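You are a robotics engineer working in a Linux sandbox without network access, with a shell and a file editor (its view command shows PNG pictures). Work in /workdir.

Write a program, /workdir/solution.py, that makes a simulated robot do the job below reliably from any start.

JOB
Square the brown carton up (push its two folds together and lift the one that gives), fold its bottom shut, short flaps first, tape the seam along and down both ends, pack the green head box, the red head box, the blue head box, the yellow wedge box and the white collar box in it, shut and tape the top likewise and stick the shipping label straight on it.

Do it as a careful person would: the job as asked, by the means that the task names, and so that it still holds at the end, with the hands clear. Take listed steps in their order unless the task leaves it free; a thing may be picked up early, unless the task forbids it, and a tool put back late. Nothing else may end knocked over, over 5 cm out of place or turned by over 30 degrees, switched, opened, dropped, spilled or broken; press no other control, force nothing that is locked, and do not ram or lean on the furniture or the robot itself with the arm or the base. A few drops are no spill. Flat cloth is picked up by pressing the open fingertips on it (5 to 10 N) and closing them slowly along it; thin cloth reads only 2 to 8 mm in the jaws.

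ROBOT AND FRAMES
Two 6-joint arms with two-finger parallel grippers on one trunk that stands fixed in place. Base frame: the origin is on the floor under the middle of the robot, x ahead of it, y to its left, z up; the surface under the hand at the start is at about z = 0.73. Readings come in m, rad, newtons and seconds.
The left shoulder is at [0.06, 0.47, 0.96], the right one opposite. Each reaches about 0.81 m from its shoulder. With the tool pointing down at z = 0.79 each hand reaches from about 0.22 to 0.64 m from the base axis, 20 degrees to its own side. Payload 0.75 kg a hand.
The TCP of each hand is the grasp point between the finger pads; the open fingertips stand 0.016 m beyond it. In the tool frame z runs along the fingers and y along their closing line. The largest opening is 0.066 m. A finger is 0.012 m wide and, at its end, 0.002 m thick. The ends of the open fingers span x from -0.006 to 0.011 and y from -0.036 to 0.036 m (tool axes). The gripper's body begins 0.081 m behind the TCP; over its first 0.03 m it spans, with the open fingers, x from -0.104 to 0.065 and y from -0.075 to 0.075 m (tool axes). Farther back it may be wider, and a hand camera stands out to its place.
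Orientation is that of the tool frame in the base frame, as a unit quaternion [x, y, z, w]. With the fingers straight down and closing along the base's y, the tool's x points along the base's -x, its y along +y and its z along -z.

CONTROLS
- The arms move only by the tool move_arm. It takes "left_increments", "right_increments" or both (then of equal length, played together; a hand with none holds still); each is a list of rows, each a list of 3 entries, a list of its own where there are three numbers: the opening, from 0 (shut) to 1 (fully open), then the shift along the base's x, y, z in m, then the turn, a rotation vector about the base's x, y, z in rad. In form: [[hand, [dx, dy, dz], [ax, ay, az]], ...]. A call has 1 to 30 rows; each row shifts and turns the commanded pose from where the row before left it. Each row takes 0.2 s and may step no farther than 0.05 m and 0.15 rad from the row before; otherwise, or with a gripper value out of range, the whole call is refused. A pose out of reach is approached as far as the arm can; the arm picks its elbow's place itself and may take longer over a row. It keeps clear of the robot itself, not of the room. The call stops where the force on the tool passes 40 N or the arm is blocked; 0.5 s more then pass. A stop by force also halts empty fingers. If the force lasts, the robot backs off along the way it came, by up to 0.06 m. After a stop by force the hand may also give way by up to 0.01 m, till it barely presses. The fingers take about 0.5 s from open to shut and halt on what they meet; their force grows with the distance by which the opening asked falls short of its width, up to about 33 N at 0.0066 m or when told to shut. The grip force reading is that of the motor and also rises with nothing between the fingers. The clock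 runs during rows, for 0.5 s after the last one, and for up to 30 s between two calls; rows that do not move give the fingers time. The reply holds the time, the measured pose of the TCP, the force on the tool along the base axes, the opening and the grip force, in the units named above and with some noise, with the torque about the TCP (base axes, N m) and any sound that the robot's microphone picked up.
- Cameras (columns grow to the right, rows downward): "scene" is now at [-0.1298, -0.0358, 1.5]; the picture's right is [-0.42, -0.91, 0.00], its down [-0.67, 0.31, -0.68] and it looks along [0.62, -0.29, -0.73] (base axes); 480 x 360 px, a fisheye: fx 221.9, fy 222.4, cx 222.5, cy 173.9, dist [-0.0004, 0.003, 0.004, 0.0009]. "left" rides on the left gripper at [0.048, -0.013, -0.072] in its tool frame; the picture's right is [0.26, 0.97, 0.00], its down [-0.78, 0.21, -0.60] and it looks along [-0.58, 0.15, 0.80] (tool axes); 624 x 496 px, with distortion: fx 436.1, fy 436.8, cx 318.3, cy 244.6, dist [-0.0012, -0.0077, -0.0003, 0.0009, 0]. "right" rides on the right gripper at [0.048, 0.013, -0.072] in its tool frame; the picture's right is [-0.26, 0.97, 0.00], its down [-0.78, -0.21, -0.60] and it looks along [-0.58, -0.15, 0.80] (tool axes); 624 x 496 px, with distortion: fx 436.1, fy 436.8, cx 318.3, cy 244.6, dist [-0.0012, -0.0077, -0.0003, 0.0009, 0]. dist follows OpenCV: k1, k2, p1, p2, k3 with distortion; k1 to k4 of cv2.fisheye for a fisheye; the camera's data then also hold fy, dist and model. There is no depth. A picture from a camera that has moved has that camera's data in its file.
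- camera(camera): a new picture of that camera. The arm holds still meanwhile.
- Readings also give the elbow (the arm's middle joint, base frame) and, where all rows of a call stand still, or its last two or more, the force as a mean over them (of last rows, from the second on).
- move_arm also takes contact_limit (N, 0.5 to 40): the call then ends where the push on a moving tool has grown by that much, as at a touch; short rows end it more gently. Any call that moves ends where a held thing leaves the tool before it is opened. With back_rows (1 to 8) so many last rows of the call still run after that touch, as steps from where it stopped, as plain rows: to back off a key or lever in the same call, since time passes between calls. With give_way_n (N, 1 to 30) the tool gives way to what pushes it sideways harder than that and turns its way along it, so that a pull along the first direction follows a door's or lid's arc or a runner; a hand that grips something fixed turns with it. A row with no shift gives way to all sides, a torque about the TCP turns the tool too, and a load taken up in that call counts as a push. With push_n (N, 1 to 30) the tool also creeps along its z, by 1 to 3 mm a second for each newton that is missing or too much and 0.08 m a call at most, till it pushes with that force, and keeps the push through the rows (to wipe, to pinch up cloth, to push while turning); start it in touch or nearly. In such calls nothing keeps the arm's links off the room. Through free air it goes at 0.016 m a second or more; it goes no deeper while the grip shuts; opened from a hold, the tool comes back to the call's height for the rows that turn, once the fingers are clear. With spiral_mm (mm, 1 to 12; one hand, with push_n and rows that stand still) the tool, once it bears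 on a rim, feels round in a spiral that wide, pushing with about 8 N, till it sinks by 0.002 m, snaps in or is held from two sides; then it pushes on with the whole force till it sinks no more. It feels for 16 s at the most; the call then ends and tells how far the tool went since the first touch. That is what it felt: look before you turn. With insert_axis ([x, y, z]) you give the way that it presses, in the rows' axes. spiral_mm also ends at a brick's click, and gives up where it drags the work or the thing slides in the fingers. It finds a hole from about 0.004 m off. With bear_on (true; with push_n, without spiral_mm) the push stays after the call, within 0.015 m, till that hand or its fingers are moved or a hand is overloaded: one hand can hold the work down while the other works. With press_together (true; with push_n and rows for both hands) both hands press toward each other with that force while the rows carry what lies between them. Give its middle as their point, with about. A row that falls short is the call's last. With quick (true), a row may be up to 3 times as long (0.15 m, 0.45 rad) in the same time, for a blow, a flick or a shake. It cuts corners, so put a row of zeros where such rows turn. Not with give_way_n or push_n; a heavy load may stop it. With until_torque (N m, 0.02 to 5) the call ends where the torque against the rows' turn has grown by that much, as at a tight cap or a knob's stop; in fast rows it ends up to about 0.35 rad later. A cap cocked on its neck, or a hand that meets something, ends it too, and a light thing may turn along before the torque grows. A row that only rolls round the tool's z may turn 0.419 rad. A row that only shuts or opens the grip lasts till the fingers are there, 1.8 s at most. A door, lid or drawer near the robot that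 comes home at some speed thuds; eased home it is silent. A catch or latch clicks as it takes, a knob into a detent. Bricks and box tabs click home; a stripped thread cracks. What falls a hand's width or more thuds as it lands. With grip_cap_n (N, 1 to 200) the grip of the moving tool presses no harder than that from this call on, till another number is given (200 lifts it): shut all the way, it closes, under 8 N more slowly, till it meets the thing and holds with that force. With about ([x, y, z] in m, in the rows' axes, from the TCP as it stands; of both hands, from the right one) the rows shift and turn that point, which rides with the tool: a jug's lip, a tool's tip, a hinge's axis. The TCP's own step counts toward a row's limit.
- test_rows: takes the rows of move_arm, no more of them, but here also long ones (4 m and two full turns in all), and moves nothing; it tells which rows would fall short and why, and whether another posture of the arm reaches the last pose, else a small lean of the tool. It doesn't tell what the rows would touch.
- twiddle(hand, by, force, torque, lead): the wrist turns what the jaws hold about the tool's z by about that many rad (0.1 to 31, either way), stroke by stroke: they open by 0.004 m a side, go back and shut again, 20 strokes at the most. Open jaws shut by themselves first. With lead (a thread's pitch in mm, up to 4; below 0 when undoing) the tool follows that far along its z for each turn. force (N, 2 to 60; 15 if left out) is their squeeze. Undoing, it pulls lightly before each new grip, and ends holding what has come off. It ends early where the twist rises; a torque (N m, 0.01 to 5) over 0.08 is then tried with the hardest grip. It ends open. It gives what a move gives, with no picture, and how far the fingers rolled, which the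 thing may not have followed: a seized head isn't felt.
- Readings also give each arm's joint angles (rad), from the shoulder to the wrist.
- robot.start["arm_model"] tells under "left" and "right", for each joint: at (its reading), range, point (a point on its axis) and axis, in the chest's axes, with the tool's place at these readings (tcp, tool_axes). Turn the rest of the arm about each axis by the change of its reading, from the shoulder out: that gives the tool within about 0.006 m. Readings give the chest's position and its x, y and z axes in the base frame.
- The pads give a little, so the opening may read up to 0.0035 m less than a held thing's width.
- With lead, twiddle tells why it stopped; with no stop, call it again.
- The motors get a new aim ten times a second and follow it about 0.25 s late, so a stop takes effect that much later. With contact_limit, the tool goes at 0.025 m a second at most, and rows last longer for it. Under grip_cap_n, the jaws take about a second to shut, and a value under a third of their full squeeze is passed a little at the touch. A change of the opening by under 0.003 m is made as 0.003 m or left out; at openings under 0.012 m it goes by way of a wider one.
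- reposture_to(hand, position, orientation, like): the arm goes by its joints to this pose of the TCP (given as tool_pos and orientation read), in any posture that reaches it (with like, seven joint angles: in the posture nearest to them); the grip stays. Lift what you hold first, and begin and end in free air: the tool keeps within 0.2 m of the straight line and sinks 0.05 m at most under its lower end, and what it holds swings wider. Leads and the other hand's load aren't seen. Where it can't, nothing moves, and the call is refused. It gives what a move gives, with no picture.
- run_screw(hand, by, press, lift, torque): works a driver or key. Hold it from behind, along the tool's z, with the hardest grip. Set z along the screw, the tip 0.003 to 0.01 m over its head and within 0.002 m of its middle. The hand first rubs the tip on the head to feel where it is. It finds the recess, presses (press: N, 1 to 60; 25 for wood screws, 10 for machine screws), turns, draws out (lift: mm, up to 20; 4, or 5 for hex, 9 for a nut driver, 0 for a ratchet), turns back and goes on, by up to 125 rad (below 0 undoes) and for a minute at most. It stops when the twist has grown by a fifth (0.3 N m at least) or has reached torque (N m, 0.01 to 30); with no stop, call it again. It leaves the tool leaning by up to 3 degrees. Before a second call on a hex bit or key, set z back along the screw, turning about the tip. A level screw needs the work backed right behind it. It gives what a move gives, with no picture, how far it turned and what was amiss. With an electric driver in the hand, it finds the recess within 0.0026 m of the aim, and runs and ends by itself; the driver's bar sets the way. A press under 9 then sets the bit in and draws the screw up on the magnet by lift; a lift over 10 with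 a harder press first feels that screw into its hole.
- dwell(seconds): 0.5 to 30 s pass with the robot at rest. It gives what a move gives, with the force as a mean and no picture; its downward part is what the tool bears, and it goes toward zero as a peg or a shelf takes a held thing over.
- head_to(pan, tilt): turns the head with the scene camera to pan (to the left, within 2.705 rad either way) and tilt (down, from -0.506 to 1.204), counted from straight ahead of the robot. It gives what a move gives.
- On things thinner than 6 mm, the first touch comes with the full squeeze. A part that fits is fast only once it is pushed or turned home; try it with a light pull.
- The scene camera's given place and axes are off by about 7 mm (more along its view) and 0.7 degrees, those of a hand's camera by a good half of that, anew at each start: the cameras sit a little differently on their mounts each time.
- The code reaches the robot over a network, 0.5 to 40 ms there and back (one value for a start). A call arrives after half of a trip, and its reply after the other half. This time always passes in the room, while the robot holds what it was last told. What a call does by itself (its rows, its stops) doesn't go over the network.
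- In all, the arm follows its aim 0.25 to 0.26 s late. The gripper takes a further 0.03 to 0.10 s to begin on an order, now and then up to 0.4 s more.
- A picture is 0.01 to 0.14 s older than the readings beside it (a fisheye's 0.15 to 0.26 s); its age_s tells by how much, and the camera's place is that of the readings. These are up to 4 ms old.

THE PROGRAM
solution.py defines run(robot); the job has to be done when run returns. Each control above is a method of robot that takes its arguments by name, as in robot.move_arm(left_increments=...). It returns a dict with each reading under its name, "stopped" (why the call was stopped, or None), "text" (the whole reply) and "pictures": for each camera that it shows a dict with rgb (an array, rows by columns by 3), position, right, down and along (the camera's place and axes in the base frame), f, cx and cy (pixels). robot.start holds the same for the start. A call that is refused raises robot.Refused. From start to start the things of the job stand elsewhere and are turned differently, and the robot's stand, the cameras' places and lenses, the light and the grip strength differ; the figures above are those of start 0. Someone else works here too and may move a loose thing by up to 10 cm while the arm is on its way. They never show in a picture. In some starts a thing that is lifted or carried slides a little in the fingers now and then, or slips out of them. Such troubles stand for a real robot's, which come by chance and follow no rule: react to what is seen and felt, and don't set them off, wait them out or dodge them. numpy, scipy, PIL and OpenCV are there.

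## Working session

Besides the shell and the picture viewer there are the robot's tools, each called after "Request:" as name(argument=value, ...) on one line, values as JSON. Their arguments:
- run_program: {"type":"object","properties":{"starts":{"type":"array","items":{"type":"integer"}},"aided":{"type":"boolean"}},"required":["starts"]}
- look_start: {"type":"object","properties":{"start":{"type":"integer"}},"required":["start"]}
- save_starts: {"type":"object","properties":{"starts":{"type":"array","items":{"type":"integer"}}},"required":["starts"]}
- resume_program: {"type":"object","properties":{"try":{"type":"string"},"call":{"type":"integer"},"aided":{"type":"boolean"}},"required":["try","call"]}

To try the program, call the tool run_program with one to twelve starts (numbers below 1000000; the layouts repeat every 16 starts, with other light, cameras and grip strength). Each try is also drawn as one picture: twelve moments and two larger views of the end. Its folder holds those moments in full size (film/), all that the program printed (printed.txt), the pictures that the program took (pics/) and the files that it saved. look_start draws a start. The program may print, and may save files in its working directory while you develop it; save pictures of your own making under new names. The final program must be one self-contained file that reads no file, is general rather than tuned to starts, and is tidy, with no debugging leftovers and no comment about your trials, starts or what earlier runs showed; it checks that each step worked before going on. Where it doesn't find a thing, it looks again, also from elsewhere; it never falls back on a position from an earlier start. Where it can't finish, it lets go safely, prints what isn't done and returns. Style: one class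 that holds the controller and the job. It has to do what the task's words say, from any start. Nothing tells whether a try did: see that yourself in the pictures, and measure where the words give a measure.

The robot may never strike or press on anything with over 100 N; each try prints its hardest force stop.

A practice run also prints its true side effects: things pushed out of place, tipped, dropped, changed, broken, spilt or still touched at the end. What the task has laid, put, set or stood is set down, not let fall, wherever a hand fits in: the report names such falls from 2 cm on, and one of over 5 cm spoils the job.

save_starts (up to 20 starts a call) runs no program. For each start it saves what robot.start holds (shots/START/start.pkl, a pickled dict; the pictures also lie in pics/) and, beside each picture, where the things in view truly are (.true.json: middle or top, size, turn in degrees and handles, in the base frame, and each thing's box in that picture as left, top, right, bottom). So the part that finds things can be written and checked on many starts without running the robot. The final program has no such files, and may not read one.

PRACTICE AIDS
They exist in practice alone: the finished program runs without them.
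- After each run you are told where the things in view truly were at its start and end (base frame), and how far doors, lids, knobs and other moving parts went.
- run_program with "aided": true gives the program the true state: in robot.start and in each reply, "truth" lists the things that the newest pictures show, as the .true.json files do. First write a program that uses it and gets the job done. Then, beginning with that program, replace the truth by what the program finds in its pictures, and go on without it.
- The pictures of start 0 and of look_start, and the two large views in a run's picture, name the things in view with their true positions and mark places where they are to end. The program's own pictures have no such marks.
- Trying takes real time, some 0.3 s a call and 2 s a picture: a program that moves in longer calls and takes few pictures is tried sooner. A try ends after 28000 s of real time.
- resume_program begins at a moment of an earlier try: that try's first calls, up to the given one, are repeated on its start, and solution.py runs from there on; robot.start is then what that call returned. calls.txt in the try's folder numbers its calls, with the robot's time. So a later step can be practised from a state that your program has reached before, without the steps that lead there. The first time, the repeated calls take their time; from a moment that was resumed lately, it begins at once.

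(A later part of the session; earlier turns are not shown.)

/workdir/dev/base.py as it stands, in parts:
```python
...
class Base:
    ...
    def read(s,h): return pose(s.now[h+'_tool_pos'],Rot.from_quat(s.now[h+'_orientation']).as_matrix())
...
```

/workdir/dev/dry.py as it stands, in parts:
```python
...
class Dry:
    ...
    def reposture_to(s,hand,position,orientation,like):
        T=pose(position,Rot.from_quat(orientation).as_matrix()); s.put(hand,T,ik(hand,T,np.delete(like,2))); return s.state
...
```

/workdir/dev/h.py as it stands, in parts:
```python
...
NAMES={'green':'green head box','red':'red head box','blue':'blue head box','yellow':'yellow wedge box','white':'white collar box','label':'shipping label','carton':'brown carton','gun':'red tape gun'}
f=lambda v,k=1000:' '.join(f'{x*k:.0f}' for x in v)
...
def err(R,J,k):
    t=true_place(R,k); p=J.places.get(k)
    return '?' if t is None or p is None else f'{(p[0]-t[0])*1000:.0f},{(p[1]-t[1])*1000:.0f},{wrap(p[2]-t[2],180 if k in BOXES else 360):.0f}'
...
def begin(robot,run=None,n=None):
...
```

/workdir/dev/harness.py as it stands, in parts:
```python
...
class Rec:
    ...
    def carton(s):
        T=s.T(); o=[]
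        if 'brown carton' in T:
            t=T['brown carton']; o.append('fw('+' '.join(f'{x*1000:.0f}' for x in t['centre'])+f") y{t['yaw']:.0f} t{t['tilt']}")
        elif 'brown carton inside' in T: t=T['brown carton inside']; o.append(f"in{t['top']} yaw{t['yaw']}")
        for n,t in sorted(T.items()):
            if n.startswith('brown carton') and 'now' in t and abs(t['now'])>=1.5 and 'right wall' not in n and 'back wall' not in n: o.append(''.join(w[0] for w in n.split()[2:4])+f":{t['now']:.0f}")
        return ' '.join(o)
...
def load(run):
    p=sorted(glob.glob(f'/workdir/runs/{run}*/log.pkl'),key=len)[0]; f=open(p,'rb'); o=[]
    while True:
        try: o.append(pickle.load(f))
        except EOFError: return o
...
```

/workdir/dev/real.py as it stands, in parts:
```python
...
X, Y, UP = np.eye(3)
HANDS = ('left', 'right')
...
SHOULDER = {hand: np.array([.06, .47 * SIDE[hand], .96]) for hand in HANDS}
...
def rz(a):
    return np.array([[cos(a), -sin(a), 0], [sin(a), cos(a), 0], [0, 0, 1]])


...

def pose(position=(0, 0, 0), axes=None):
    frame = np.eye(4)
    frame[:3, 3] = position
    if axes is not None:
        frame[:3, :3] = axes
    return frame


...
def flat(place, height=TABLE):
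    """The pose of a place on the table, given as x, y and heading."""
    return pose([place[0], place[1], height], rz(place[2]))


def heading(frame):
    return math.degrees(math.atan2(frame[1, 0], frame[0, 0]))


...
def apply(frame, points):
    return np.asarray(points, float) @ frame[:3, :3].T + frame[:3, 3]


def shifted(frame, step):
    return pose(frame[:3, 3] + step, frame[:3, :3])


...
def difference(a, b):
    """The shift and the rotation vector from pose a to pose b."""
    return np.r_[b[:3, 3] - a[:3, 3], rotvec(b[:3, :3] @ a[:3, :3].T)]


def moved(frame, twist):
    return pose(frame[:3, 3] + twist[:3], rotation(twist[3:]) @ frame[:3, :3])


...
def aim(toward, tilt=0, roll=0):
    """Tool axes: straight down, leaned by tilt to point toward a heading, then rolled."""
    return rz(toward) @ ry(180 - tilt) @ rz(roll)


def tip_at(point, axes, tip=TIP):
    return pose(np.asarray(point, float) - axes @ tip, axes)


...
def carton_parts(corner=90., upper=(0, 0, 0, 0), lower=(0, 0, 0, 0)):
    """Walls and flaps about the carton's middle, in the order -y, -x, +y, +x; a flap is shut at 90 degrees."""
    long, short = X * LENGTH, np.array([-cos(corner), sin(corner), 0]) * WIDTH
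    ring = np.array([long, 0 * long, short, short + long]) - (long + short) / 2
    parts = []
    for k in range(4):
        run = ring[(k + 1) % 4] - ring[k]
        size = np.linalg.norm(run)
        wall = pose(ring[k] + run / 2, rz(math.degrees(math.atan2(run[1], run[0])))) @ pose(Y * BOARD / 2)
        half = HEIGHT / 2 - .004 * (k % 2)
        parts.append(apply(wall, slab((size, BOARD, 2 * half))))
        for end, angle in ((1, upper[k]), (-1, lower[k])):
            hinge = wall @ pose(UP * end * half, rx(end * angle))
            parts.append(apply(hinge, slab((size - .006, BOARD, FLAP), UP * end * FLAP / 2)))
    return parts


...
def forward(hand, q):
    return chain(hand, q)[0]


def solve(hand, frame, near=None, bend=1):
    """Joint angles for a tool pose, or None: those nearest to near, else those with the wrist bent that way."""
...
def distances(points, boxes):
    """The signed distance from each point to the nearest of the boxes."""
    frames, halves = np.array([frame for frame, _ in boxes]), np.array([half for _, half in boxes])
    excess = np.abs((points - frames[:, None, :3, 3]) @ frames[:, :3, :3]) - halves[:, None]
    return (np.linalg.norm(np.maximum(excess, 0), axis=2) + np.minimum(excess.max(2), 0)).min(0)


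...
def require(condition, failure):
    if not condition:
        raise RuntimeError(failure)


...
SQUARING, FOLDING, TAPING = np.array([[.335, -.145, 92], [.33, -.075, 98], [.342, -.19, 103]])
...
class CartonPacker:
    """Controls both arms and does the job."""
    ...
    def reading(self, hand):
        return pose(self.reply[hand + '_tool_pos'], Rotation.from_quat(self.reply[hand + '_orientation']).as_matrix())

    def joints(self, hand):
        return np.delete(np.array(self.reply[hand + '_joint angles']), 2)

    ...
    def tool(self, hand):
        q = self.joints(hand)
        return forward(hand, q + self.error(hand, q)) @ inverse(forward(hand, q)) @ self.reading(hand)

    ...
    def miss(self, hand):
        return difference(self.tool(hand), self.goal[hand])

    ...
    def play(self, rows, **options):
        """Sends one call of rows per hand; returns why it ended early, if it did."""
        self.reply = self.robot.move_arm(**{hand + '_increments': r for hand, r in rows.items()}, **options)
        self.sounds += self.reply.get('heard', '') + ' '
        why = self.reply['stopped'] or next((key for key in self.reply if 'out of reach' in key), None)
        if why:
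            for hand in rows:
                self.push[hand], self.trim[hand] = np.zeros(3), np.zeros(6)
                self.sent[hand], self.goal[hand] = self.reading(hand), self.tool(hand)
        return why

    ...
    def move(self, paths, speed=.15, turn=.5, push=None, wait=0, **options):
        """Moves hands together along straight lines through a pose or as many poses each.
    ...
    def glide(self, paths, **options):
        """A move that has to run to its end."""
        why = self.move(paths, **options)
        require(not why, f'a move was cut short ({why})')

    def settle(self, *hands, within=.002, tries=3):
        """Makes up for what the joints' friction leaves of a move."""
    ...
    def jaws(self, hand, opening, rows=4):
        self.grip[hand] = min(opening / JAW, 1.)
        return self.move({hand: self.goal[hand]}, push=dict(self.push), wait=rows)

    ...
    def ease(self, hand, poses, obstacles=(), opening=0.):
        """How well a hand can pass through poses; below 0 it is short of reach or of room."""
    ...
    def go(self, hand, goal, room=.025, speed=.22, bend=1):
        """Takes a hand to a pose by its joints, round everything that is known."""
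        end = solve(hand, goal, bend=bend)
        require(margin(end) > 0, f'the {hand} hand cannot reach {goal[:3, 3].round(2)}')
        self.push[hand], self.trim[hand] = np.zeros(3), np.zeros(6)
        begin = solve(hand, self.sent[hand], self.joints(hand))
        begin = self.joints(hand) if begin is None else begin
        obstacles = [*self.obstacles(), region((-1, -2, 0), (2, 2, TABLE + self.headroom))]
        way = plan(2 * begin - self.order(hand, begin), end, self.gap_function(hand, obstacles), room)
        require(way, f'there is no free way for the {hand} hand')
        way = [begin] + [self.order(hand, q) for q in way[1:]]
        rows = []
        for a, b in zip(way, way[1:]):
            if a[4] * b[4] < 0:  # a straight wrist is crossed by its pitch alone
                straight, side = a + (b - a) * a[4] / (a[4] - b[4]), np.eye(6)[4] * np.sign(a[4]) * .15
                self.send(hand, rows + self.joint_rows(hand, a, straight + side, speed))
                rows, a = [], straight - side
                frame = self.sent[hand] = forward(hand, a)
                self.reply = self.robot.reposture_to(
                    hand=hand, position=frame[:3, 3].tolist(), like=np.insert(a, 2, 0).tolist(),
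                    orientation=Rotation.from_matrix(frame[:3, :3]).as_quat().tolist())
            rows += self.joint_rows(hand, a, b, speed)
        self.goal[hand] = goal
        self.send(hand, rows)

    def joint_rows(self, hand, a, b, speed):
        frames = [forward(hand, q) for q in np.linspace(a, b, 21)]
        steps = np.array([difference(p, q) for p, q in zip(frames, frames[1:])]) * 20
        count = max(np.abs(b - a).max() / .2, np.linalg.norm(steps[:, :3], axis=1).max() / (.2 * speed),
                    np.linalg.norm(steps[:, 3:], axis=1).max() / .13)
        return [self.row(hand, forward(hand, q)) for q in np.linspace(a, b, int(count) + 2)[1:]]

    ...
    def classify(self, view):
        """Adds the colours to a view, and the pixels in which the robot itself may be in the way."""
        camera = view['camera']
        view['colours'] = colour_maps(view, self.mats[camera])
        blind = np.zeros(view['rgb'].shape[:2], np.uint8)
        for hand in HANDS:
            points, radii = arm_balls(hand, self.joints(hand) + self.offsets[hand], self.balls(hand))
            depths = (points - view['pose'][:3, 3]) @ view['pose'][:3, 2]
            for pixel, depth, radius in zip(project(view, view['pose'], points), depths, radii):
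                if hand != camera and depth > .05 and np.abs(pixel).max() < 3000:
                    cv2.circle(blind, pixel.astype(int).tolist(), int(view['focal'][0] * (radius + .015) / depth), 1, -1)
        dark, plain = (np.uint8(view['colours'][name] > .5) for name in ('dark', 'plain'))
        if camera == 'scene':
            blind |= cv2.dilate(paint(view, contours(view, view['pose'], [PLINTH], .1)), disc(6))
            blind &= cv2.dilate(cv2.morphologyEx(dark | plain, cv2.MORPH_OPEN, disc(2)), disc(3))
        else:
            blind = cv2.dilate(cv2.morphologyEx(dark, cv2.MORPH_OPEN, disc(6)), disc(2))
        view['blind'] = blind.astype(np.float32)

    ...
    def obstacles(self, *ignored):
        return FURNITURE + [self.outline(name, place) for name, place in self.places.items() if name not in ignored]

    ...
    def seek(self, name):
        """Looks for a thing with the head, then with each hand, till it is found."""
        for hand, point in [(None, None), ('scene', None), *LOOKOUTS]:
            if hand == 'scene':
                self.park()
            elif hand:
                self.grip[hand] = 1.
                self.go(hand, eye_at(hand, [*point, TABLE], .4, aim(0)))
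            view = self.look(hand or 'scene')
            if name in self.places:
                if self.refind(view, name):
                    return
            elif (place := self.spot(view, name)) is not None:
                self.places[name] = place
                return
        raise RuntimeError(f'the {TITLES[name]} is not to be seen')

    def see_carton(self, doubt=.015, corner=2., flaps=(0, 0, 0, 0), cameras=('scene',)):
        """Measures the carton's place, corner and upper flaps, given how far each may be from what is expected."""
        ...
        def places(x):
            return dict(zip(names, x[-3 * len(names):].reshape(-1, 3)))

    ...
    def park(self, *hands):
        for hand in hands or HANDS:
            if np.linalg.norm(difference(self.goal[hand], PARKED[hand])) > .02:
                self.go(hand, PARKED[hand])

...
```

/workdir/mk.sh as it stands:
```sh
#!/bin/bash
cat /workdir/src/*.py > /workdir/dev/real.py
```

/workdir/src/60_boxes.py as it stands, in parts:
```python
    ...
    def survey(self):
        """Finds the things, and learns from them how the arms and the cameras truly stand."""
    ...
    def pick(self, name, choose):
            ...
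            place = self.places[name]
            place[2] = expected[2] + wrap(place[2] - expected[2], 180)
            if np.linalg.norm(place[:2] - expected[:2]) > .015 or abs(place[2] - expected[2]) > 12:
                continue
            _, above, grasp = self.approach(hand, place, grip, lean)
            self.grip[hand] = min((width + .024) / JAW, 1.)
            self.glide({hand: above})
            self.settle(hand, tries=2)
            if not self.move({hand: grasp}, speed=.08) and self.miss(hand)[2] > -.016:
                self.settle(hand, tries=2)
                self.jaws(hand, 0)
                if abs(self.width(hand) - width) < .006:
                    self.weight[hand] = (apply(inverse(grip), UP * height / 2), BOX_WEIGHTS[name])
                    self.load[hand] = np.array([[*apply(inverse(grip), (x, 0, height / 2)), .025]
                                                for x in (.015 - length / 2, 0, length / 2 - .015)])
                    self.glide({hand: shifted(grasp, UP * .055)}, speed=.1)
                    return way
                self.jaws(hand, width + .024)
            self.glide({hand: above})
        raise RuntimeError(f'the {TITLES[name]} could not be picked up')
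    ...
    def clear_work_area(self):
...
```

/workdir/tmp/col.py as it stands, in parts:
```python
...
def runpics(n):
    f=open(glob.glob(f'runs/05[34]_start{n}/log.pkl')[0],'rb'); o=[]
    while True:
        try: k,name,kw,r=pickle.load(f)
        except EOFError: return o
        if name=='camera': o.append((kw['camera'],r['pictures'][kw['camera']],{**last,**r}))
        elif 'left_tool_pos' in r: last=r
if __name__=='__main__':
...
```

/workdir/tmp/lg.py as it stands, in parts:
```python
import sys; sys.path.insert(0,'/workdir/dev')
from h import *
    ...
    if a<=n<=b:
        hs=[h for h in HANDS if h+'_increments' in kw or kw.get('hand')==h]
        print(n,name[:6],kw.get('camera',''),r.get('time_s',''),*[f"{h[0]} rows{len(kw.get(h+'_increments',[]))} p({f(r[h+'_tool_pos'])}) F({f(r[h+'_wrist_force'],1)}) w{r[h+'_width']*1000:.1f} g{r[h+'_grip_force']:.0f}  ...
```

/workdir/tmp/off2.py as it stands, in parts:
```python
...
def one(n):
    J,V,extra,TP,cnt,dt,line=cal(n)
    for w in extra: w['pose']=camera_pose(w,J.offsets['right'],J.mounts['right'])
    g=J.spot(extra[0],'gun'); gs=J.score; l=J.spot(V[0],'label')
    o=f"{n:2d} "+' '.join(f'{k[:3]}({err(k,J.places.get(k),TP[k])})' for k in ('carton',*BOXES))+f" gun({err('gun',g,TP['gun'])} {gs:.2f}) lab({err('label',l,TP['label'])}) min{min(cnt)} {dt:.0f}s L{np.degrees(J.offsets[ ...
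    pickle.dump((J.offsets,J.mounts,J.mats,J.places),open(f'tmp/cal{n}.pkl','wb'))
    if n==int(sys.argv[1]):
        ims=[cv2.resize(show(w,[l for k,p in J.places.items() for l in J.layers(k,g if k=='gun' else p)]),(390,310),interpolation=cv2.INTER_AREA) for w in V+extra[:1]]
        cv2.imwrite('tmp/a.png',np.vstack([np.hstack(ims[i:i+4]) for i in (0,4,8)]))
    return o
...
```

```bash
cd /workdir && cat > tmp/fr.py <<'P'
import sys; sys.path.insert(0,'/workdir/dev')
from h import *
import matplotlib
P
python3 -c "import matplotlib" 2>&1; cat > tmp/fr.py <<'P'
import sys; sys.path.insert(0,'/workdir/dev')
from h import *
def rd(r,h): return pose(r[h+'_tool_pos'],Rotation.from_quat(r[h+'_orientation']).as_matrix())
def jq(r,h): return np.delete(r[h+'_joint angles'],2)
D=[]
for ri,run in enumerate(['055_start1','055_start4','055_start5','055_start14']):
    n0=int(run.split('start')[1]); st=pickle.load(open(f'shots/{n0}/start.pkl','rb')); sent={h:rd(st,h) for h in HANDS}; last=st
    for n,name,kw,r in load(run):
        if name=='reposture_to': sent[kw['hand']]=pose(kw['position'],Rotation.from_quat(kw['orientation']).as_matrix())
        if name=='move_arm':
            for h in HANDS:
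                rows=kw.get(h+'_increments')
                if not rows: continue
                q=jq(last,h); Q=[solve(h,sent[h],q)]
                for g,d,a in rows: sent[h]=moved(sent[h],np.r_[d,a]); Q.append(solve(h,sent[h],Q[-1] if Q[-1] is not None else q))
                if any(x is None for x in Q): continue
                Q=np.array(Q); qe=solve(h,rd(r,h),jq(r,h)); k=max(0,len(Q)-4)
                D.append((ri,h=='left',Q[-1]-Q[k],Q[-1]-Q[-2],Q[-1]-qe,qe,len(rows)))
        if 'left_tool_pos' in r: last=r
im=np.full((2*330,3*460,3),255,np.uint8); col=[(255,0,0),(0,160,0),(0,0,255),(0,160,200)]
for j in range(6):
    o=np.array([460*(j%3)+230,330*(j//3)+165]); cv2.line(im,(o[0]-220,o[1]),(o[0]+220,o[1]),(200,200,200)); cv2.line(im,(o[0],o[1]-160),(o[0],o[1]+160),(200,200,200))
    for y in (-.02,-.01,.01,.02): cv2.line(im,(o[0]-220,int(o[1]-y*5000)),(o[0]+220,int(o[1]-y*5000)),(235,235,235))
    for ri,l,dq,d1,e,q,nr in D:
        p=o+[np.clip(np.arcsinh(dq[j]*50)*55,-220,220),np.clip(-e[j]*5000,-160,160)]; cv2.circle(im,p.astype(int).tolist(),3,col[ri],-1 if l else 1)
    cv2.putText(im,f'q{j+1}',(o[0]-220,o[1]-140),0,.6,(0,0,0))
cv2.imwrite('tmp/a.png',im); pickle.dump(D,open('tmp/fr.pkl','wb'))
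P
python3 tmp/fr.py
```

```text
Traceback (most recent call last):
  File "<string>", line 1, in <module>
    import matplotlib
ModuleNotFoundError: No module named 'matplotlib'
```

View /workdir/tmp/a.png

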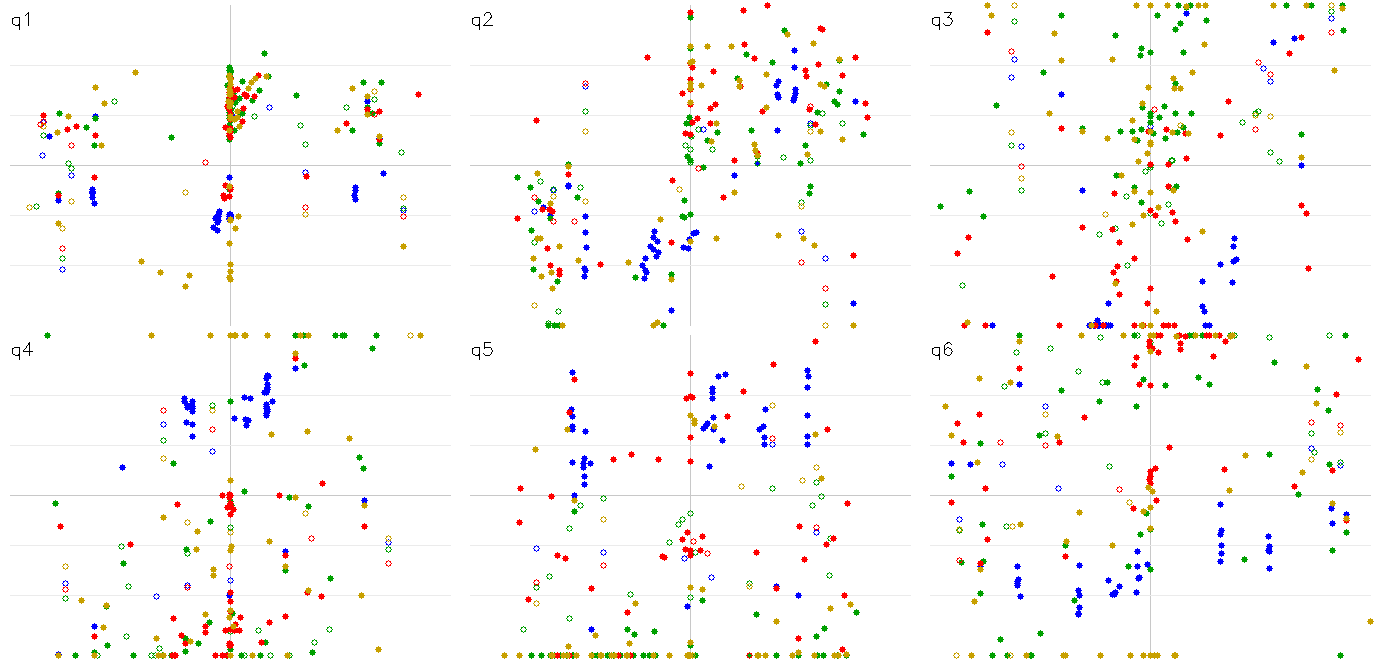

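```bash
cd /workdir && cat > tmp/fr2.py <<'P'
import sys; sys.path.insert(0,'/workdir/dev')
from h import *
def rd(r,h): return pose(r[h+'_tool_pos'],Rotation.from_quat(r[h+'_orientation']).as_matrix())
run=sys.argv[1]; n0=int(run.split('start')[1]); st=pickle.load(open(f'shots/{n0}/start.pkl','rb')); sent={h:rd(st,h) for h in HANDS}
for n,name,kw,r in load(run):
    h='left'
    if name=='reposture_to' and kw['hand']==h: sent[h]=pose(kw['position'],Rotation.from_quat(kw['orientation']).as_matrix())
    elif name=='move_arm' and kw.get(h+'_increments'):
        for g,d,a in kw[h+'_increments']: sent[h]=moved(sent[h],np.r_[d,a])
    else: continue
    d=difference(sent[h],rd(r,h)); q=np.delete(r[h+'_joint angles'],2); qs=solve(h,sent[h],q); e=difference(forward(h,q),rd(r,h))
    print(n,name[:4],len(kw.get(h+'_increments',[])),f(d[:3]),'|',f(d[3:]),'| dq',f(q-qs),'| fk',f(e),'F',f(r[h+'_wrist_force'],1))
P
python3 tmp/fr2.py 055_start14 | head -48
```

```text
1 move 17 4 -2 10 | -27 3 -0 | dq -6 18 -49 24 43 -6 | fk 0 0 -0 -1 -0 -0 F 3 0 1
16 move 17 -2 2 3 | 13 45 10 | dq -6 33 -64 14 74 15 | fk -0 0 -0 0 1 0 F -6 4 -1
18 move 19 3 2 1 | -2 2 11 | dq -9 1 -1 1 2 2 | fk 0 -0 1 -2 -2 1 F 4 -3 -1
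20 move 21 -1 3 3 | 9 39 20 | dq -13 -2 -22 38 27 -31 | fk 0 -0 -0 -0 -1 -1 F -1 4 0
22 move 27 3 4 -0 | 31 -24 8 | dq 5 5 -6 -27 33 3 | fk 1 0 -0 -0 -1 2 F -0 6 0
24 move 12 0 0 -10 | 55 26 11 | dq 11 23 -31 -64 19 69 | fk -0 -0 0 1 1 1 F 6 -3 0
26 move 21 2 -2 8 | -33 -5 4 | dq -13 6 -33 31 32 -11 | fk 0 0 -0 -2 1 2 F 2 -1 2
29 move 16 -4 4 5 | 44 -3 -12 | dq 17 -6 -10 -35 47 24 | fk 0 0 -0 0 1 2 F -2 3 2
31 move 3 -3 -1 1 | 47 7 -2 | dq 22 17 -31 -34 55 45 | fk 0 -0 0 -2 -1 2 F 2 -2 -2
32 move 1 -4 0 1 | 51 1 -1 | dq 25 10 -25 -47 50 58 | fk -0 1 -1 2 1 3 F 2 -3 -2
33 move 3 0 -1 9 | 26 -12 -4 | dq 16 -16 -14 -46 40 51 | fk 0 -0 0 0 -0 -0 F 0 -2 2
34 move 1 -1 1 8 | 31 -7 -5 | dq 14 -18 -8 -47 41 49 | fk 0 0 -0 1 2 1 F -1 0 2
35 move 1 -1 4 7 | 37 -4 -6 | dq 11 -15 -4 -49 44 46 | fk 1 -0 0 -1 -1 1 F -1 3 1
36 move 5 -1 4 7 | 36 -6 -1 | dq 11 -15 -4 -49 42 51 | fk 0 -0 0 -0 -1 -0 F -1 3 5
37 move 3 -6 9 -7 | 66 21 6 | dq 11 20 -5 -38 43 46 | fk -0 0 -1 3 2 1 F -0 1 -7
38 move 2 -4 2 -4 | 52 9 6 | dq 19 20 -15 -37 37 51 | fk -0 -0 0 1 0 1 F 2 -3 -7
39 move 3 -3 1 7 | 33 -7 -7 | dq 19 -17 -5 -41 40 46 | fk 0 -0 -0 1 -1 -1 F 0 1 -4
40 move 1 -3 0 7 | 35 -9 -1 | dq 23 -17 -6 -52 36 63 | fk -0 1 -0 2 3 3 F 1 -1 -4
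41 move 2 -4 0 7 | 33 -8 -5 | dq 23 -19 -2 -48 37 58 | fk 0 0 -0 1 -1 1 F -0 -0 -4
42 move 5 -2 -2 9 | 24 -19 -5 | dq 23 -25 -4 -52 29 58 | fk -0 0 -0 1 1 4 F 1 -1 2
43 move 3 -7 5 -1 | 50 3 -5 | dq 21 1 1 -45 33 49 | fk -0 0 -1 0 1 2 F -0 0 -2
44 move 19 3 2 8 | -22 2 7 | dq -16 -27 13 26 -7 -27 | fk 0 -0 -0 -1 -2 0 F -0 -0 2
46 move 4 -4 5 2 | -6 9 -8 | dq -4 -21 31 21 -11 -25 | fk -0 0 -0 0 -0 0 F -4 3 1
47 move 1 -4 5 3 | -9 12 -10 | dq -8 -24 35 29 -13 -36 | fk 0 -0 0 -1 -0 1 F -2 4 1
48 move 3 -2 4 5 | -12 9 -8 | dq -8 -24 30 32 -14 -37 | fk 0 -0 0 0 -1 1 F -0 2 2
49 move 1 -1 6 4 | -8 8 -7 | dq -10 -23 32 25 -13 -32 | fk -0 -0 0 -1 -1 -1 F -2 4 2
50 move 1 -2 7 2 | -6 11 -5 | dq -9 -21 33 23 -14 -29 | fk 0 0 -0 -1 1 1 F -2 3 2
51 move 5 -2 6 2 | -6 9 -5 | dq -9 -21 33 22 -15 -27 | fk 0 0 -0 -0 -0 -0 F -1 3 3
52 move 3 -5 11 -20 | 30 37 8 | dq -9 25 22 18 -2 -10 | fk -0 0 -0 -0 1 -1 F 1 -0 -6
53 move 8 -5 6 -2 | -2 40 5 | dq -12 -6 12 30 29 -17 | fk 0 0 -1 0 0 1 F -3 2 -4
54 move 3 -4 4 -1 | -6 34 -10 | dq -12 -1 5 35 31 -35 | fk 0 -0 1 -3 -1 -1 F -2 2 -2
55 move 1 -2 5 0 | -15 29 -9 | dq -17 -4 7 54 25 -55 | fk 0 -0 -0 -1 -2 -1 F 0 0 -2
56 move 2 -5 6 -2 | -6 39 -5 | dq -16 -3 9 46 33 -47 | fk -0 -1 -0 -1 -1 1 F -2 2 -3
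57 move 5 0 3 5 | -18 17 -2 | dq -14 -12 4 42 20 -43 | fk -0 0 -0 -1 1 3 F 1 -1 2
58 move 3 -5 7 -13 | 7 49 -2 | dq -14 22 5 33 24 -31 | fk -0 -0 0 -1 -0 -1 F 0 0 -2
59 move 13 -1 5 1 | 31 37 3 | dq -8 13 -26 0 55 20 | fk -0 -0 -1 2 2 0 F -3 4 1
61 move 4 -0 6 1 | 25 35 -16 | dq -10 16 -33 10 63 -4 | fk -0 0 -1 1 1 1 F -4 6 1
62 move 1 3 5 -2 | 25 40 -8 | dq -16 31 -52 14 69 0 | fk 0 0 -1 -1 1 0 F 2 -4 0
63 move 1 1 6 -11 | 37 48 -7 | dq -14 46 -49 16 63 -1 | fk 1 0 -0 1 1 1 F 3 -7 -1
64 move 3 3 4 3 | 22 35 -5 | dq -14 15 -39 9 65 4 | fk 0 0 0 -1 -1 -0 F -0 1 1
65 move 1 1 5 2 | 25 37 -5 | dq -13 14 -31 11 63 1 | fk 0 -0 0 -0 -1 2 F -2 6 2
66 move 5 1 5 1 | 23 37 -5 | dq -13 14 -33 11 59 1 | fk -1 0 -1 2 2 1 F 2 -1 4
67 move 3 -2 12 -25 | 64 51 -8 | dq -12 56 -21 7 53 -2 | fk -0 -0 0 -1 -1 1 F 1 -1 -6
68 move 9 -3 5 -3 | 5 57 -10 | dq -20 20 -20 6 65 -12 | fk -0 -0 -0 1 0 2 F 4 -2 -5
69 move 3 -0 3 7 | -5 36 -10 | dq -18 -7 -18 -13 61 8 | fk -0 0 -0 -1 2 -1 F 1 -0 -1
70 move 1 1 2 7 | -8 33 -6 | dq -18 -8 -19 -14 61 12 | fk 0 -0 0 -1 -1 -0 F 0 -0 -2
71 move 2 -0 2 7 | -9 34 -7 | dq -17 -11 -13 -14 59 11 | fk -0 -0 0 -1 0 -0 F -0 -1 -0
72 move 5 1 2 8 | -12 25 3 | dq -17 -14 -8 -6 46 9 | fk -0 -0 0 -2 -1 0 F 1 -0 1
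```

```bash
cd /workdir && python3 - <<'P'
p='src/40_ctrl.py'; s=open(p).read()
s=s.replace('''                rows, a = [], straight - side
                frame = self.sent[hand] = forward(hand, a)
                self.reply = self.robot.reposture_to(
                    hand=hand, position=frame[:3, 3].tolist(), like=np.insert(a, 2, 0).tolist(),
                    orientation=Rotation.from_matrix(frame[:3, :3]).as_quat().tolist())
''','''                rows, a = [], straight - side
                self.reposture(hand, a)
''')
s=s.replace('''    def joint_rows(''','''    def reposture(self, hand, q):
        frame = self.sent[hand] = forward(hand, q)
        self.reply = self.robot.reposture_to(hand=hand, position=frame[:3, 3].tolist(), like=np.insert(q, 2, 0).tolist(),
                                             orientation=Rotation.from_matrix(frame[:3, :3]).as_quat().tolist())

    def joint_rows(''')
open(p,'w').write(s)
p='src/60_boxes.py'; s=open(p).read()
s=s.replace('''        self.park()
        self.reply = self.robot.head_to''','''        for hand in HANDS:
            self.reposture(hand, self.joints(hand))  # makes the commanded pose known
        self.park()
        self.reply = self.robot.head_to''')
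open(p,'w').write(s)
P
cat > src/70_square.py <<'P'

    # Squaring the carton.

    def dragging(self, hand, start, end):
        """The path of a fingertip that stays on one point of the flat carton."""
        path = []
        for share in np.linspace(0, 1, 5):
            point = apply(flat(start + share * (end - start)), DRAG_POINTS[hand])
            path.append(tip_at(point, aim(bearing(point - SHOULDER[hand]), 11)))
        return path

    def drag_room(self, start, end):
        """The least gap between the flat carton and the other things while it is dragged."""
        ring = [(x, y, .005) for x in np.linspace(-.26, .11, 14) for y in (-.124, .124)]
        ring += [(x, y, .005) for x in (-.26, .11) for y in np.linspace(-.1, .1, 8)]
        points = np.vstack([apply(flat(start + share * (end - start)), ring) for share in np.linspace(0, 1, 7)[1:]])
        return min(distances(points, self.obstacles('carton')[1:]).min(), points[:, 0].min() - .14)

    def drag(self, hands, start, end):
        paths = {hand: self.dragging(hand, start, end) for hand in hands}
        for hand in hands:
            self.grip[hand] = 0.
            self.go(hand, shifted(paths[hand][0], UP * .06))
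        self.glide({hand: shifted(paths[hand][0], UP * .012) for hand in hands}, speed=.1)
        self.settle(*hands, within=.004, tries=2)
        push = dict.fromkeys(hands, -UP * 9)
        self.glide({hand: paths[hand][0] for hand in hands}, speed=.04, push=push)
        REP('pressed')
        self.glide({hand: paths[hand][1:] for hand in hands}, speed=.05, push=push, wait=1)
        REP('dragged')
        self.settle(*hands, within=.005, tries=1)
        REP('settled')
        self.glide({hand: shifted(self.tool(hand), UP * .07) for hand in hands}, speed=.1)
        self.places['carton'] = end

    def lay_out_carton(self):
        """Drags the flat carton to where both hands can square it."""
        for _ in range(5):
            if self.see_carton(doubt=.012, corner=0) < .6:
                self.seek('carton')
            place = self.places['carton']
            if np.linalg.norm((place - SQUARING) / (.012, .015, 4)) < 1.2:
                return
            if self.ease('left', self.dragging('left', place, SQUARING)) > 0:
                self.drag(HANDS, place, SQUARING)
                continue
            stops = [place + (x, y, 0) for x in np.arange(-.06, .061, .01) for y in np.arange(0, .21, .01)]
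            stops = [stop for stop in stops if self.ease('left', self.dragging('left', stop - (0, .015, 0), SQUARING)) > 0]
            require(stops, 'the carton is out of reach')
            self.drag(['right'], place, max(stops, key=lambda stop: min(
                self.drag_room(place, stop), self.drag_room(stop, SQUARING), .02) - .02 * np.linalg.norm(stop - place)))
        raise RuntimeError('the flat carton could not be laid out')
P
cat >> src/30_vis.py <<'P'
DRAG_POINTS = {'left': (.09, .06, .006), 'right': (-.13, 0, .006)}
P
python3 - <<'P'
p='/workdir/src/10_geom.py'; s=open(p).read()
s=s.replace('''def heading(frame):
    return math.degrees(math.atan2(frame[1, 0], frame[0, 0]))
''','''def bearing(vector):
    return math.degrees(math.atan2(vector[1], vector[0]))
''').replace("rz(math.degrees(math.atan2(run[1], run[0])))","rz(bearing(run))")
open(p,'w').write(s)
P
cat > tmp/g.py <<'P'
import sys,pickle,time; sys.path.insert(0,'/workdir/dev'); sys.path.insert(0,'/workdir/tmp')
from real import *; import col
np.set_printoptions(precision=3,suppress=True)
L=pickle.load(open('tmp/layouts.pkl','rb'))
R=type('R',(),{'start':pickle.load(open('shots/0/start.pkl','rb'))})
for n in range(16):
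    J=CartonPacker(R); J.places=L[n][1]; place=J.places['carton']; self=J
    if self.ease('left', self.dragging('left', place, SQUARING)) > 0: print(n,place,'direct',round(J.drag_room(place,SQUARING),3),round(J.ease('right',J.dragging('right',place,SQUARING)),2)); continue
    stops = [place + (x, y, 0) for x in np.arange(-.06, .061, .01) for y in np.arange(0, .21, .01)]
    stops = [stop for stop in stops if self.ease('left', self.dragging('left', stop - (0, .015, 0), SQUARING)) > 0]
    s=max(stops, key=lambda stop: min(self.drag_room(place, stop), self.drag_room(stop, SQUARING), .02) - .02 * np.linalg.norm(stop - place))
    print(n,place,s-place,round(J.drag_room(place,s),3),round(J.drag_room(s,SQUARING),3),round(J.ease('right',J.dragging('right',place,s)),2))
P
./mk.sh; python3 tmp/g.py
```

```text
0 [ 0.355 -0.14  90.   ] direct 0.053 0.03
1 [ 0.399 -0.112 99.   ] direct -0.004 0.03
2 [ 0.359 -0.201 74.   ] [-0.01  0.02  0.  ] 0.018 0.014 -0.06
3 [ 0.301 -0.178 83.   ] direct 0.018 -0.1
4 [ 0.398 -0.289 63.   ] [-0.03  0.12  0.  ] -0.005 0.01 -0.08
5 [  0.325  -0.204 114.   ] [0.   0.04 0.  ] 0.027 0.032 0.05
6 [ 0.41  -0.281 63.   ] [-0.04  0.11  0.  ] 0.001 0.011 -0.06
7 [  0.413  -0.155 102.   ] direct 0.021 0.03
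8 [ 0.402 -0.188 91.   ] [-0.02  0.02  0.  ] -0.005 -0.003 0.09
9 [ 0.305 -0.14  90.   ] direct 0.021 -0.02
10 [ 0.394 -0.142 70.   ] direct 0.008 0.03
11 [ 0.355 -0.19  90.   ] direct 0.053 0.01
12 [ 0.355 -0.14  90.   ] direct 0.053 0.03
13 [ 0.355 -0.09  90.   ] direct 0.026 0.03
14 [ 0.38  -0.224 88.   ] [-0.06  0.07  0.  ] 0.021 0.048 -0.02
15 [ 0.336 -0.104 88.   ] direct 0.034 0.03
```

```bash
cd /workdir && python3 - <<'P'
p='src/70_square.py'; s=open(p).read()
s=s.replace('''            path.append(tip_at(point, aim(bearing(point - SHOULDER[hand]), 11)))
''','''            reach = (point - SHOULDER[hand])[:2]
            tilt = np.interp(np.linalg.norm(reach), (.3, .55), (-10, 11))
            path.append(tip_at(point, aim(bearing(reach), tilt, bearing(reach))))
''')
open(p,'w').write(s)
p='src/60_boxes.py'; s=open(p).read()
s=s.replace('''            if not self.move({hand: grasp}, speed=.08) and self.miss(hand)[2] > -.016:
                self.settle(hand, tries=2)
                self.jaws(hand, 0)
''','''            if not self.move({hand: grasp}, speed=.08):
                self.settle(hand, tries=3)
                self.jaws(hand, 0)
''')
open(p,'w').write(s)
P
./mk.sh; python3 tmp/g.py; cat > dev/x.py <<'P'
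from h import *
def run(robot):
    R,J,mark,rep=begin(robot)
    J.survey(); print(*[f'{k[:3]}({err(R,J,k)})' for k in NAMES]); mark('survey')
    J.clear_work_area(); mark('clear')
    J.lay_out_carton(); mark('laid')
P
```

```text
0 [ 0.355 -0.14  90.   ] direct 0.053 0.48
1 [ 0.399 -0.112 99.   ] direct -0.004 0.48
2 [ 0.359 -0.201 74.   ] [-0.01  0.02  0.  ] 0.018 0.014 0.47
3 [ 0.301 -0.178 83.   ] direct 0.018 0.43
4 [ 0.398 -0.289 63.   ] [-0.03  0.12  0.  ] -0.005 0.01 0.45
5 [  0.325  -0.204 114.   ] [0.   0.03 0.  ] 0.027 0.032 0.48
6 [ 0.41  -0.281 63.   ] [-0.04  0.11  0.  ] 0.001 0.011 0.47
7 [  0.413  -0.155 102.   ] direct 0.021 0.48
8 [ 0.402 -0.188 91.   ] [-0.01  0.02  0.  ] -0.005 -0.005 0.49
9 [ 0.305 -0.14  90.   ] direct 0.021 0.48
10 [ 0.394 -0.142 70.   ] direct 0.008 0.48
11 [ 0.355 -0.19  90.   ] direct 0.053 0.48
12 [ 0.355 -0.14  90.   ] direct 0.053 0.48
13 [ 0.355 -0.09  90.   ] direct 0.026 0.48
14 [ 0.38  -0.224 88.   ] [-0.06  0.07  0.  ] 0.021 0.048 0.48
15 [ 0.336 -0.104 88.   ] direct 0.034 0.48
```

Request:
run_program(starts=[4,1], aided=true)

```text
start 4: the program ran to its end; ended at 165 s after 99 calls; force stops 1, the hardest at 42 N; side effects: order carton back is still touched; picture: runs/056_start4/film.png
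truly, at the start (base frame, m): brown carton middle [0.398, -0.289, 0.732], turned -117.0 degrees; green head box middle [0.53, 0.081, 0.745], turned -59.0 degrees; brown carton inside top [0.361, -0.27, 0.808], turned -117.0 degrees; red head box middle [0.414, 0.121, 0.746], turned -84.0 degrees; blue head box middle [0.274, -0.026, 0.747], turned 46.0 degrees; yellow wedge box middle [0.453, -0.068, 0.745], turned 75.0 degrees; white collar box middle [0.43, 0.236, 0.744], turned 114.0 degrees; shipping label middle [0.58, -0.177, 0.805], turned -99.0 degrees; brown carton left wall middle [0.414, -0.258, 0.738], turned to 2.0 degrees (shut 90.0, open 0.0); brown carton left bottom flap middle [0.341, -0.22, 0.738], turned to 0.0 degrees (shut 90.0, open 0.0); brown carton front bottom flap middle [0.321, -0.25, 0.732], turned to 0.0 degrees (shut 90.0, open 0.0); brown carton left top flap middle [0.487, -0.295, 0.738], turned to 0.0 degrees (shut 90.0, open 0.0); brown carton front top flap middle [0.475, -0.328, 0.732], turned to 0.0 degrees (shut 90.0, open 0.0); brown carton back wall middle [0.33, -0.422, 0.741], turned to 178.0 degrees (shut 90.0, open 0.0); brown carton back bottom flap middle [0.253, -0.383, 0.741], turned to 0.0 degrees (shut 90.0, open 0.0); brown carton back top flap middle [0.407, -0.462, 0.741], turned to 0.0 degrees (shut 90.0, open 0.0)
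truly, at the end (base frame, m): green head box middle [0.532, 0.088, 0.745], turned -60.0 degrees; brown carton inside top [0.36, -0.27, 0.812], turned -117.0 degrees; red head box middle [0.333, 0.188, 0.746], turned -90.0 degrees; blue head box middle [0.256, 0.257, 0.747], turned 60.0 degrees; yellow wedge box middle [0.563, -0.362, 0.745], turned 61.0 degrees; white collar box middle [0.43, 0.236, 0.744], turned 114.0 degrees; shipping label middle [0.58, -0.177, 0.805], turned -99.0 degrees; brown carton back wall middle [0.33, -0.421, 0.74], turned to 178.0 degrees (shut 90.0, open 0.0); brown carton back top flap middle [0.407, -0.46, 0.74], turned to 0.0 degrees (shut 90.0, open 0.0); brown carton back bottom flap middle [0.253, -0.382, 0.74], turned to 0.0 degrees (shut 90.0, open 0.0); brown carton right bottom flap middle [0.241, -0.415, 0.732], turned to 0.2 degrees (shut 90.0, open 0.0); brown carton front bottom flap middle [0.322, -0.248, 0.735], turned to -0.0 degrees (shut 90.0, open 0.0); brown carton left wall middle [0.414, -0.256, 0.743], turned to 2.0 degrees (shut 90.0, open 0.0); brown carton left top flap middle [0.488, -0.294, 0.743], turned to 0.0 degrees (shut 90.0, open 0.0); brown carton left bottom flap middle [0.341, -0.219, 0.743], turned to 0.0 degrees (shut 90.0, open 0.0); red tape gun middle [0.441, -0.658, 0.759], turned 22.0 degrees
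truly, parts that move: brown carton left wall turns from 90 (shut) to 0 (open) degrees: 2 at the start, 2 to 2 on the way, 2 at the end; brown carton left bottom flap turns from 90 (shut) to 0 (open) degrees: 0 at the start, 0 to 0 on the way, 0 at the end; brown carton front bottom flap turns from 90 (shut) to 0 (open) degrees: 0 at the start, 0 to 0 on the way, -0 at the end; brown carton left top flap turns from 90 (shut) to 0 (open) degrees: 0 at the start, 0 to 0 on the way, 0 at the end; brown carton front top flap turns from 90 (shut) to 0 (open) degrees: 0 at the start, 0 to 0 on the way, 0 at the end; brown carton back wall turns from 90 (shut) to 0 (open) degrees: 178 at the start, 178 to 178 on the way, 178 at the end; brown carton back bottom flap turns from 90 (shut) to 0 (open) degrees: 0 at the start, 0 to 0 on the way, 0 at the end; brown carton back top flap turns from 90 (shut) to 0 (open) degrees: 0 at the start, 0 to 0 on the way, 0 at the end
(-5,3,-1) yel(-4,1,4) whi(-1,3,-3) lab(-2,-1,1) car(-7,1,-1) gun(-10,1,-1)
== survey @29 t=63.1 real=87
32 refind red left True 410 120 95 err -4,-1,-1
48 refind green left True 527 79 121 err -3,-2,-0
63 refind blue left True 270 -22 45 err -4,4,-1
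79 refind yellow right True 449 -71 74 err -4,-3,-1
== clear @94 t=157.6 real=194
95 see 0.95 true(364 -356 736 h63 c2 t0) t[? ? 0 ?] err(-8 1 -0 h-1) est c2 [0 0 0 0]
98 pressed L(295 548 1027) e(-1 -2 -6) F(1 0 -0) w59 R(329 -406 743) e(-1 -3 7) F(-6 -4 37) w0 | true(364 -356 737 h63 c2 t2) t[? ? 0 0] err(-8 1 -1 h-1) est c2 [0 0 0 0]
   [99] stopped: stopped in row 3 (right hand): the force on the tool passed its limit at 42 N (the readings are from after the
FAILED RuntimeError('a move was cut short (stopped in row 3 (right hand): the force on the tool passed its limit at 42 N (the readings are from after the stop); the commanded pose is now the measured one)') ['run:6', 'lay_out_carton:1140', 'drag:1119', 'glide:702', 'require:558']
                                                                                                                                                                                                                                                                                                                                                                                                                                                                                                                                                                                                                                                                                                                                                                                                                                                                                                                                                                                                                                                                                                                                                                                                                                                                                                                                                                                                                                                                                                                                                            .

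start 1: the program ran to its end; ended at 157 s after 90 calls; force stops 0; side effects: none; picture: runs/056_start1/film.png
truly, at the start (base frame, m): brown carton middle [0.399, -0.112, 0.732], turned -81.0 degrees; green head box middle [0.565, 0.11, 0.745], turned -137.0 degrees; brown carton inside top [0.357, -0.118, 0.808], turned -81.0 degrees; red head box middle [0.257, 0.096, 0.746], turned 177.0 degrees; blue head box middle [0.283, 0.256, 0.747], turned -116.0 degrees; yellow wedge box middle [0.432, 0.091, 0.745], turned -81.0 degrees; white collar box middle [0.49, 0.265, 0.744], turned -105.0 degrees; shipping label middle [0.575, -0.041, 0.805], turned -110.0 degrees; brown carton back wall middle [0.423, -0.26, 0.741], turned to 178.0 degrees (shut 90.0, open 0.0); brown carton back bottom flap middle [0.338, -0.273, 0.741], turned to 0.0 degrees (shut 90.0, open 0.0); brown carton front bottom flap middle [0.314, -0.125, 0.732], turned to 0.0 degrees (shut 90.0, open 0.0); brown carton left wall middle [0.393, -0.077, 0.738], turned to 2.0 degrees (shut 90.0, open 0.0); brown carton left bottom flap middle [0.312, -0.09, 0.738], turned to 0.0 degrees (shut 90.0, open 0.0); brown carton back top flap middle [0.508, -0.246, 0.741], turned to 0.0 degrees (shut 90.0, open 0.0); brown carton front top flap middle [0.484, -0.098, 0.732], turned to 0.0 degrees (shut 90.0, open 0.0); brown carton left top flap middle [0.475, -0.064, 0.738], turned to 0.0 degrees (shut 90.0, open 0.0)
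truly, at the end (base frame, m): brown carton middle [0.325, -0.144, 0.732], turned -88.0 degrees; green head box middle [0.551, 0.11, 0.745], turned 150.0 degrees; brown carton inside top [0.283, -0.145, 0.808], turned -88.0 degrees; red head box middle [0.349, 0.185, 0.746], turned -150.0 degrees; blue head box middle [0.283, 0.256, 0.747], turned -116.0 degrees; yellow wedge box middle [0.448, 0.16, 0.745], turned -120.0 degrees; white collar box middle [0.49, 0.265, 0.744], turned -105.0 degrees; shipping label middle [0.575, -0.041, 0.805], turned -110.0 degrees; brown carton back wall middle [0.33, -0.294, 0.741], turned to 178.0 degrees (shut 90.0, open 0.0); brown carton left bottom flap middle [0.241, -0.112, 0.738], turned to 0.3 degrees (shut 90.0, open 0.0); brown carton left wall middle [0.324, -0.109, 0.738], turned to 2.0 degrees (shut 90.0, open 0.0); brown carton back top flap middle [0.417, -0.29, 0.741], turned to 0.0 degrees (shut 90.0, open 0.0); brown carton back bottom flap middle [0.244, -0.297, 0.741], turned to 0.0 degrees (shut 90.0, open 0.0); brown carton left top flap middle [0.406, -0.106, 0.738], turned to 0.0 degrees (shut 90.0, open 0.0); brown carton front top flap middle [0.411, -0.141, 0.732], turned to 0.1 degrees (shut 90.0, open 0.0); red tape gun middle [0.395, -0.509, 0.759], turned 2.0 degrees
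truly, parts that move: brown carton back wall turns from 90 (shut) to 0 (open) degrees: 178 at the start, 178 to 178 on the way, 178 at the end; brown carton back bottom flap turns from 90 (shut) to 0 (open) degrees: 0 at the start, 0 to 0 on the way, 0 at the end; brown carton front bottom flap turns from 90 (shut) to 0 (open) degrees: 0 at the start, 0 to 0.1 on the way, 0 at the end; brown carton left wall turns from 90 (shut) to 0 (open) degrees: 2 at the start, 2 to 2 on the way, 2 at the end; brown carton left bottom flap turns from 90 (shut) to 0 (open) degrees: 0 at the start, 0 to 0.3 on the way, 0.3 at the end; brown carton back top flap turns from 90 (shut) to 0 (open) degrees: 0 at the start, 0 to 0 on the way, 0 at the end; brown carton front top flap turns from 90 (shut) to 0 (open) degrees: 0 at the start, 0 to 0.1 on the way, 0.1 at the end; brown carton left top flap turns from 90 (shut) to 0 (open) degrees: 0 at the start, 0 to 0 on the way, 0 at the end
5,0,-0) red(1,2,1) blu(4,2,-1) yel(7,1,1) whi(7,1,-0) lab(8,-4,2) car(4,-0,-0) gun(2,-0,-1)
== survey @29 t=62.9 real=89
32 refind green left True 568 107 43 err 3,-3,-0
49 refind red left True 261 97 -3 err 4,1,0
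63 refind yellow left True 435 91 100 err 3,-0,1
== clear @79 t=138.4 real=174
80 see 0.95 true(399 -35 732 h0 c90 t0) t[? ? ? ?] err(15 -151 4 h99) est c2 [0 0 -0 0]
86 pressed L(329 -32 737) e(-1 1 1) F(-1 1 12) w0 R(422 -242 742) e(-1 -1 6) F(-3 -3 28) w0 | true(411 -185 736 h99 c2 t0) b[0 ? 0 0] err(3 -1 -0 h-1) est c2 [0 0 -0 0]
87 dragged L(293 -49 737) e(20 8 1) F(5 -0 14) w0 R(356 -271 743) e(16 3 7) F(10 4 17) w0 | true(353 -214 736 h92 c2 t0) b[0 ? 0 0] err(61 28 -0 h7) est c2 [0 0 -0 0]
88 settled L(288 -50 737) e(16 7 1) F(7 1 14) w0 R(352 -272 742) e(12 2 7) F(12 3 24) w0 | true(350 -215 736 h92 c2 t0) b[0 ? 0 0] err(64 29 -0 h7) est c2 [0 0 -0 0]
90 see 0.98 true(328 -219 736 h92 c2 t0) b[0 ? 0 0] err(1 0 -0 h-1) est c2 [0 0 -0 0]
== laid @90 t=156.6 real=195
                                                                                                                                                                                                                                                                                                                                                                                                                                                                                                                                                                                                                                                                                                                                                                                                                                                                                                                                                                                                                                                                                                                                                                                                                                                                                                                                                                                                                                                                                                                                                            .
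```

```bash
cd /workdir && sed -i "s/\['055_start1','055_start4','055_start5','055_start14'\]/['056_start1','056_start4']/; s/y\*5000/y*3000/g; s/-e\[j\]\*5000/-e[j]*3000/; s/(-.02,-.01,.01,.02)/(-.04,-.02,.02,.04)/" tmp/fr.py && python3 tmp/fr.py
```

```text
(no output)
```

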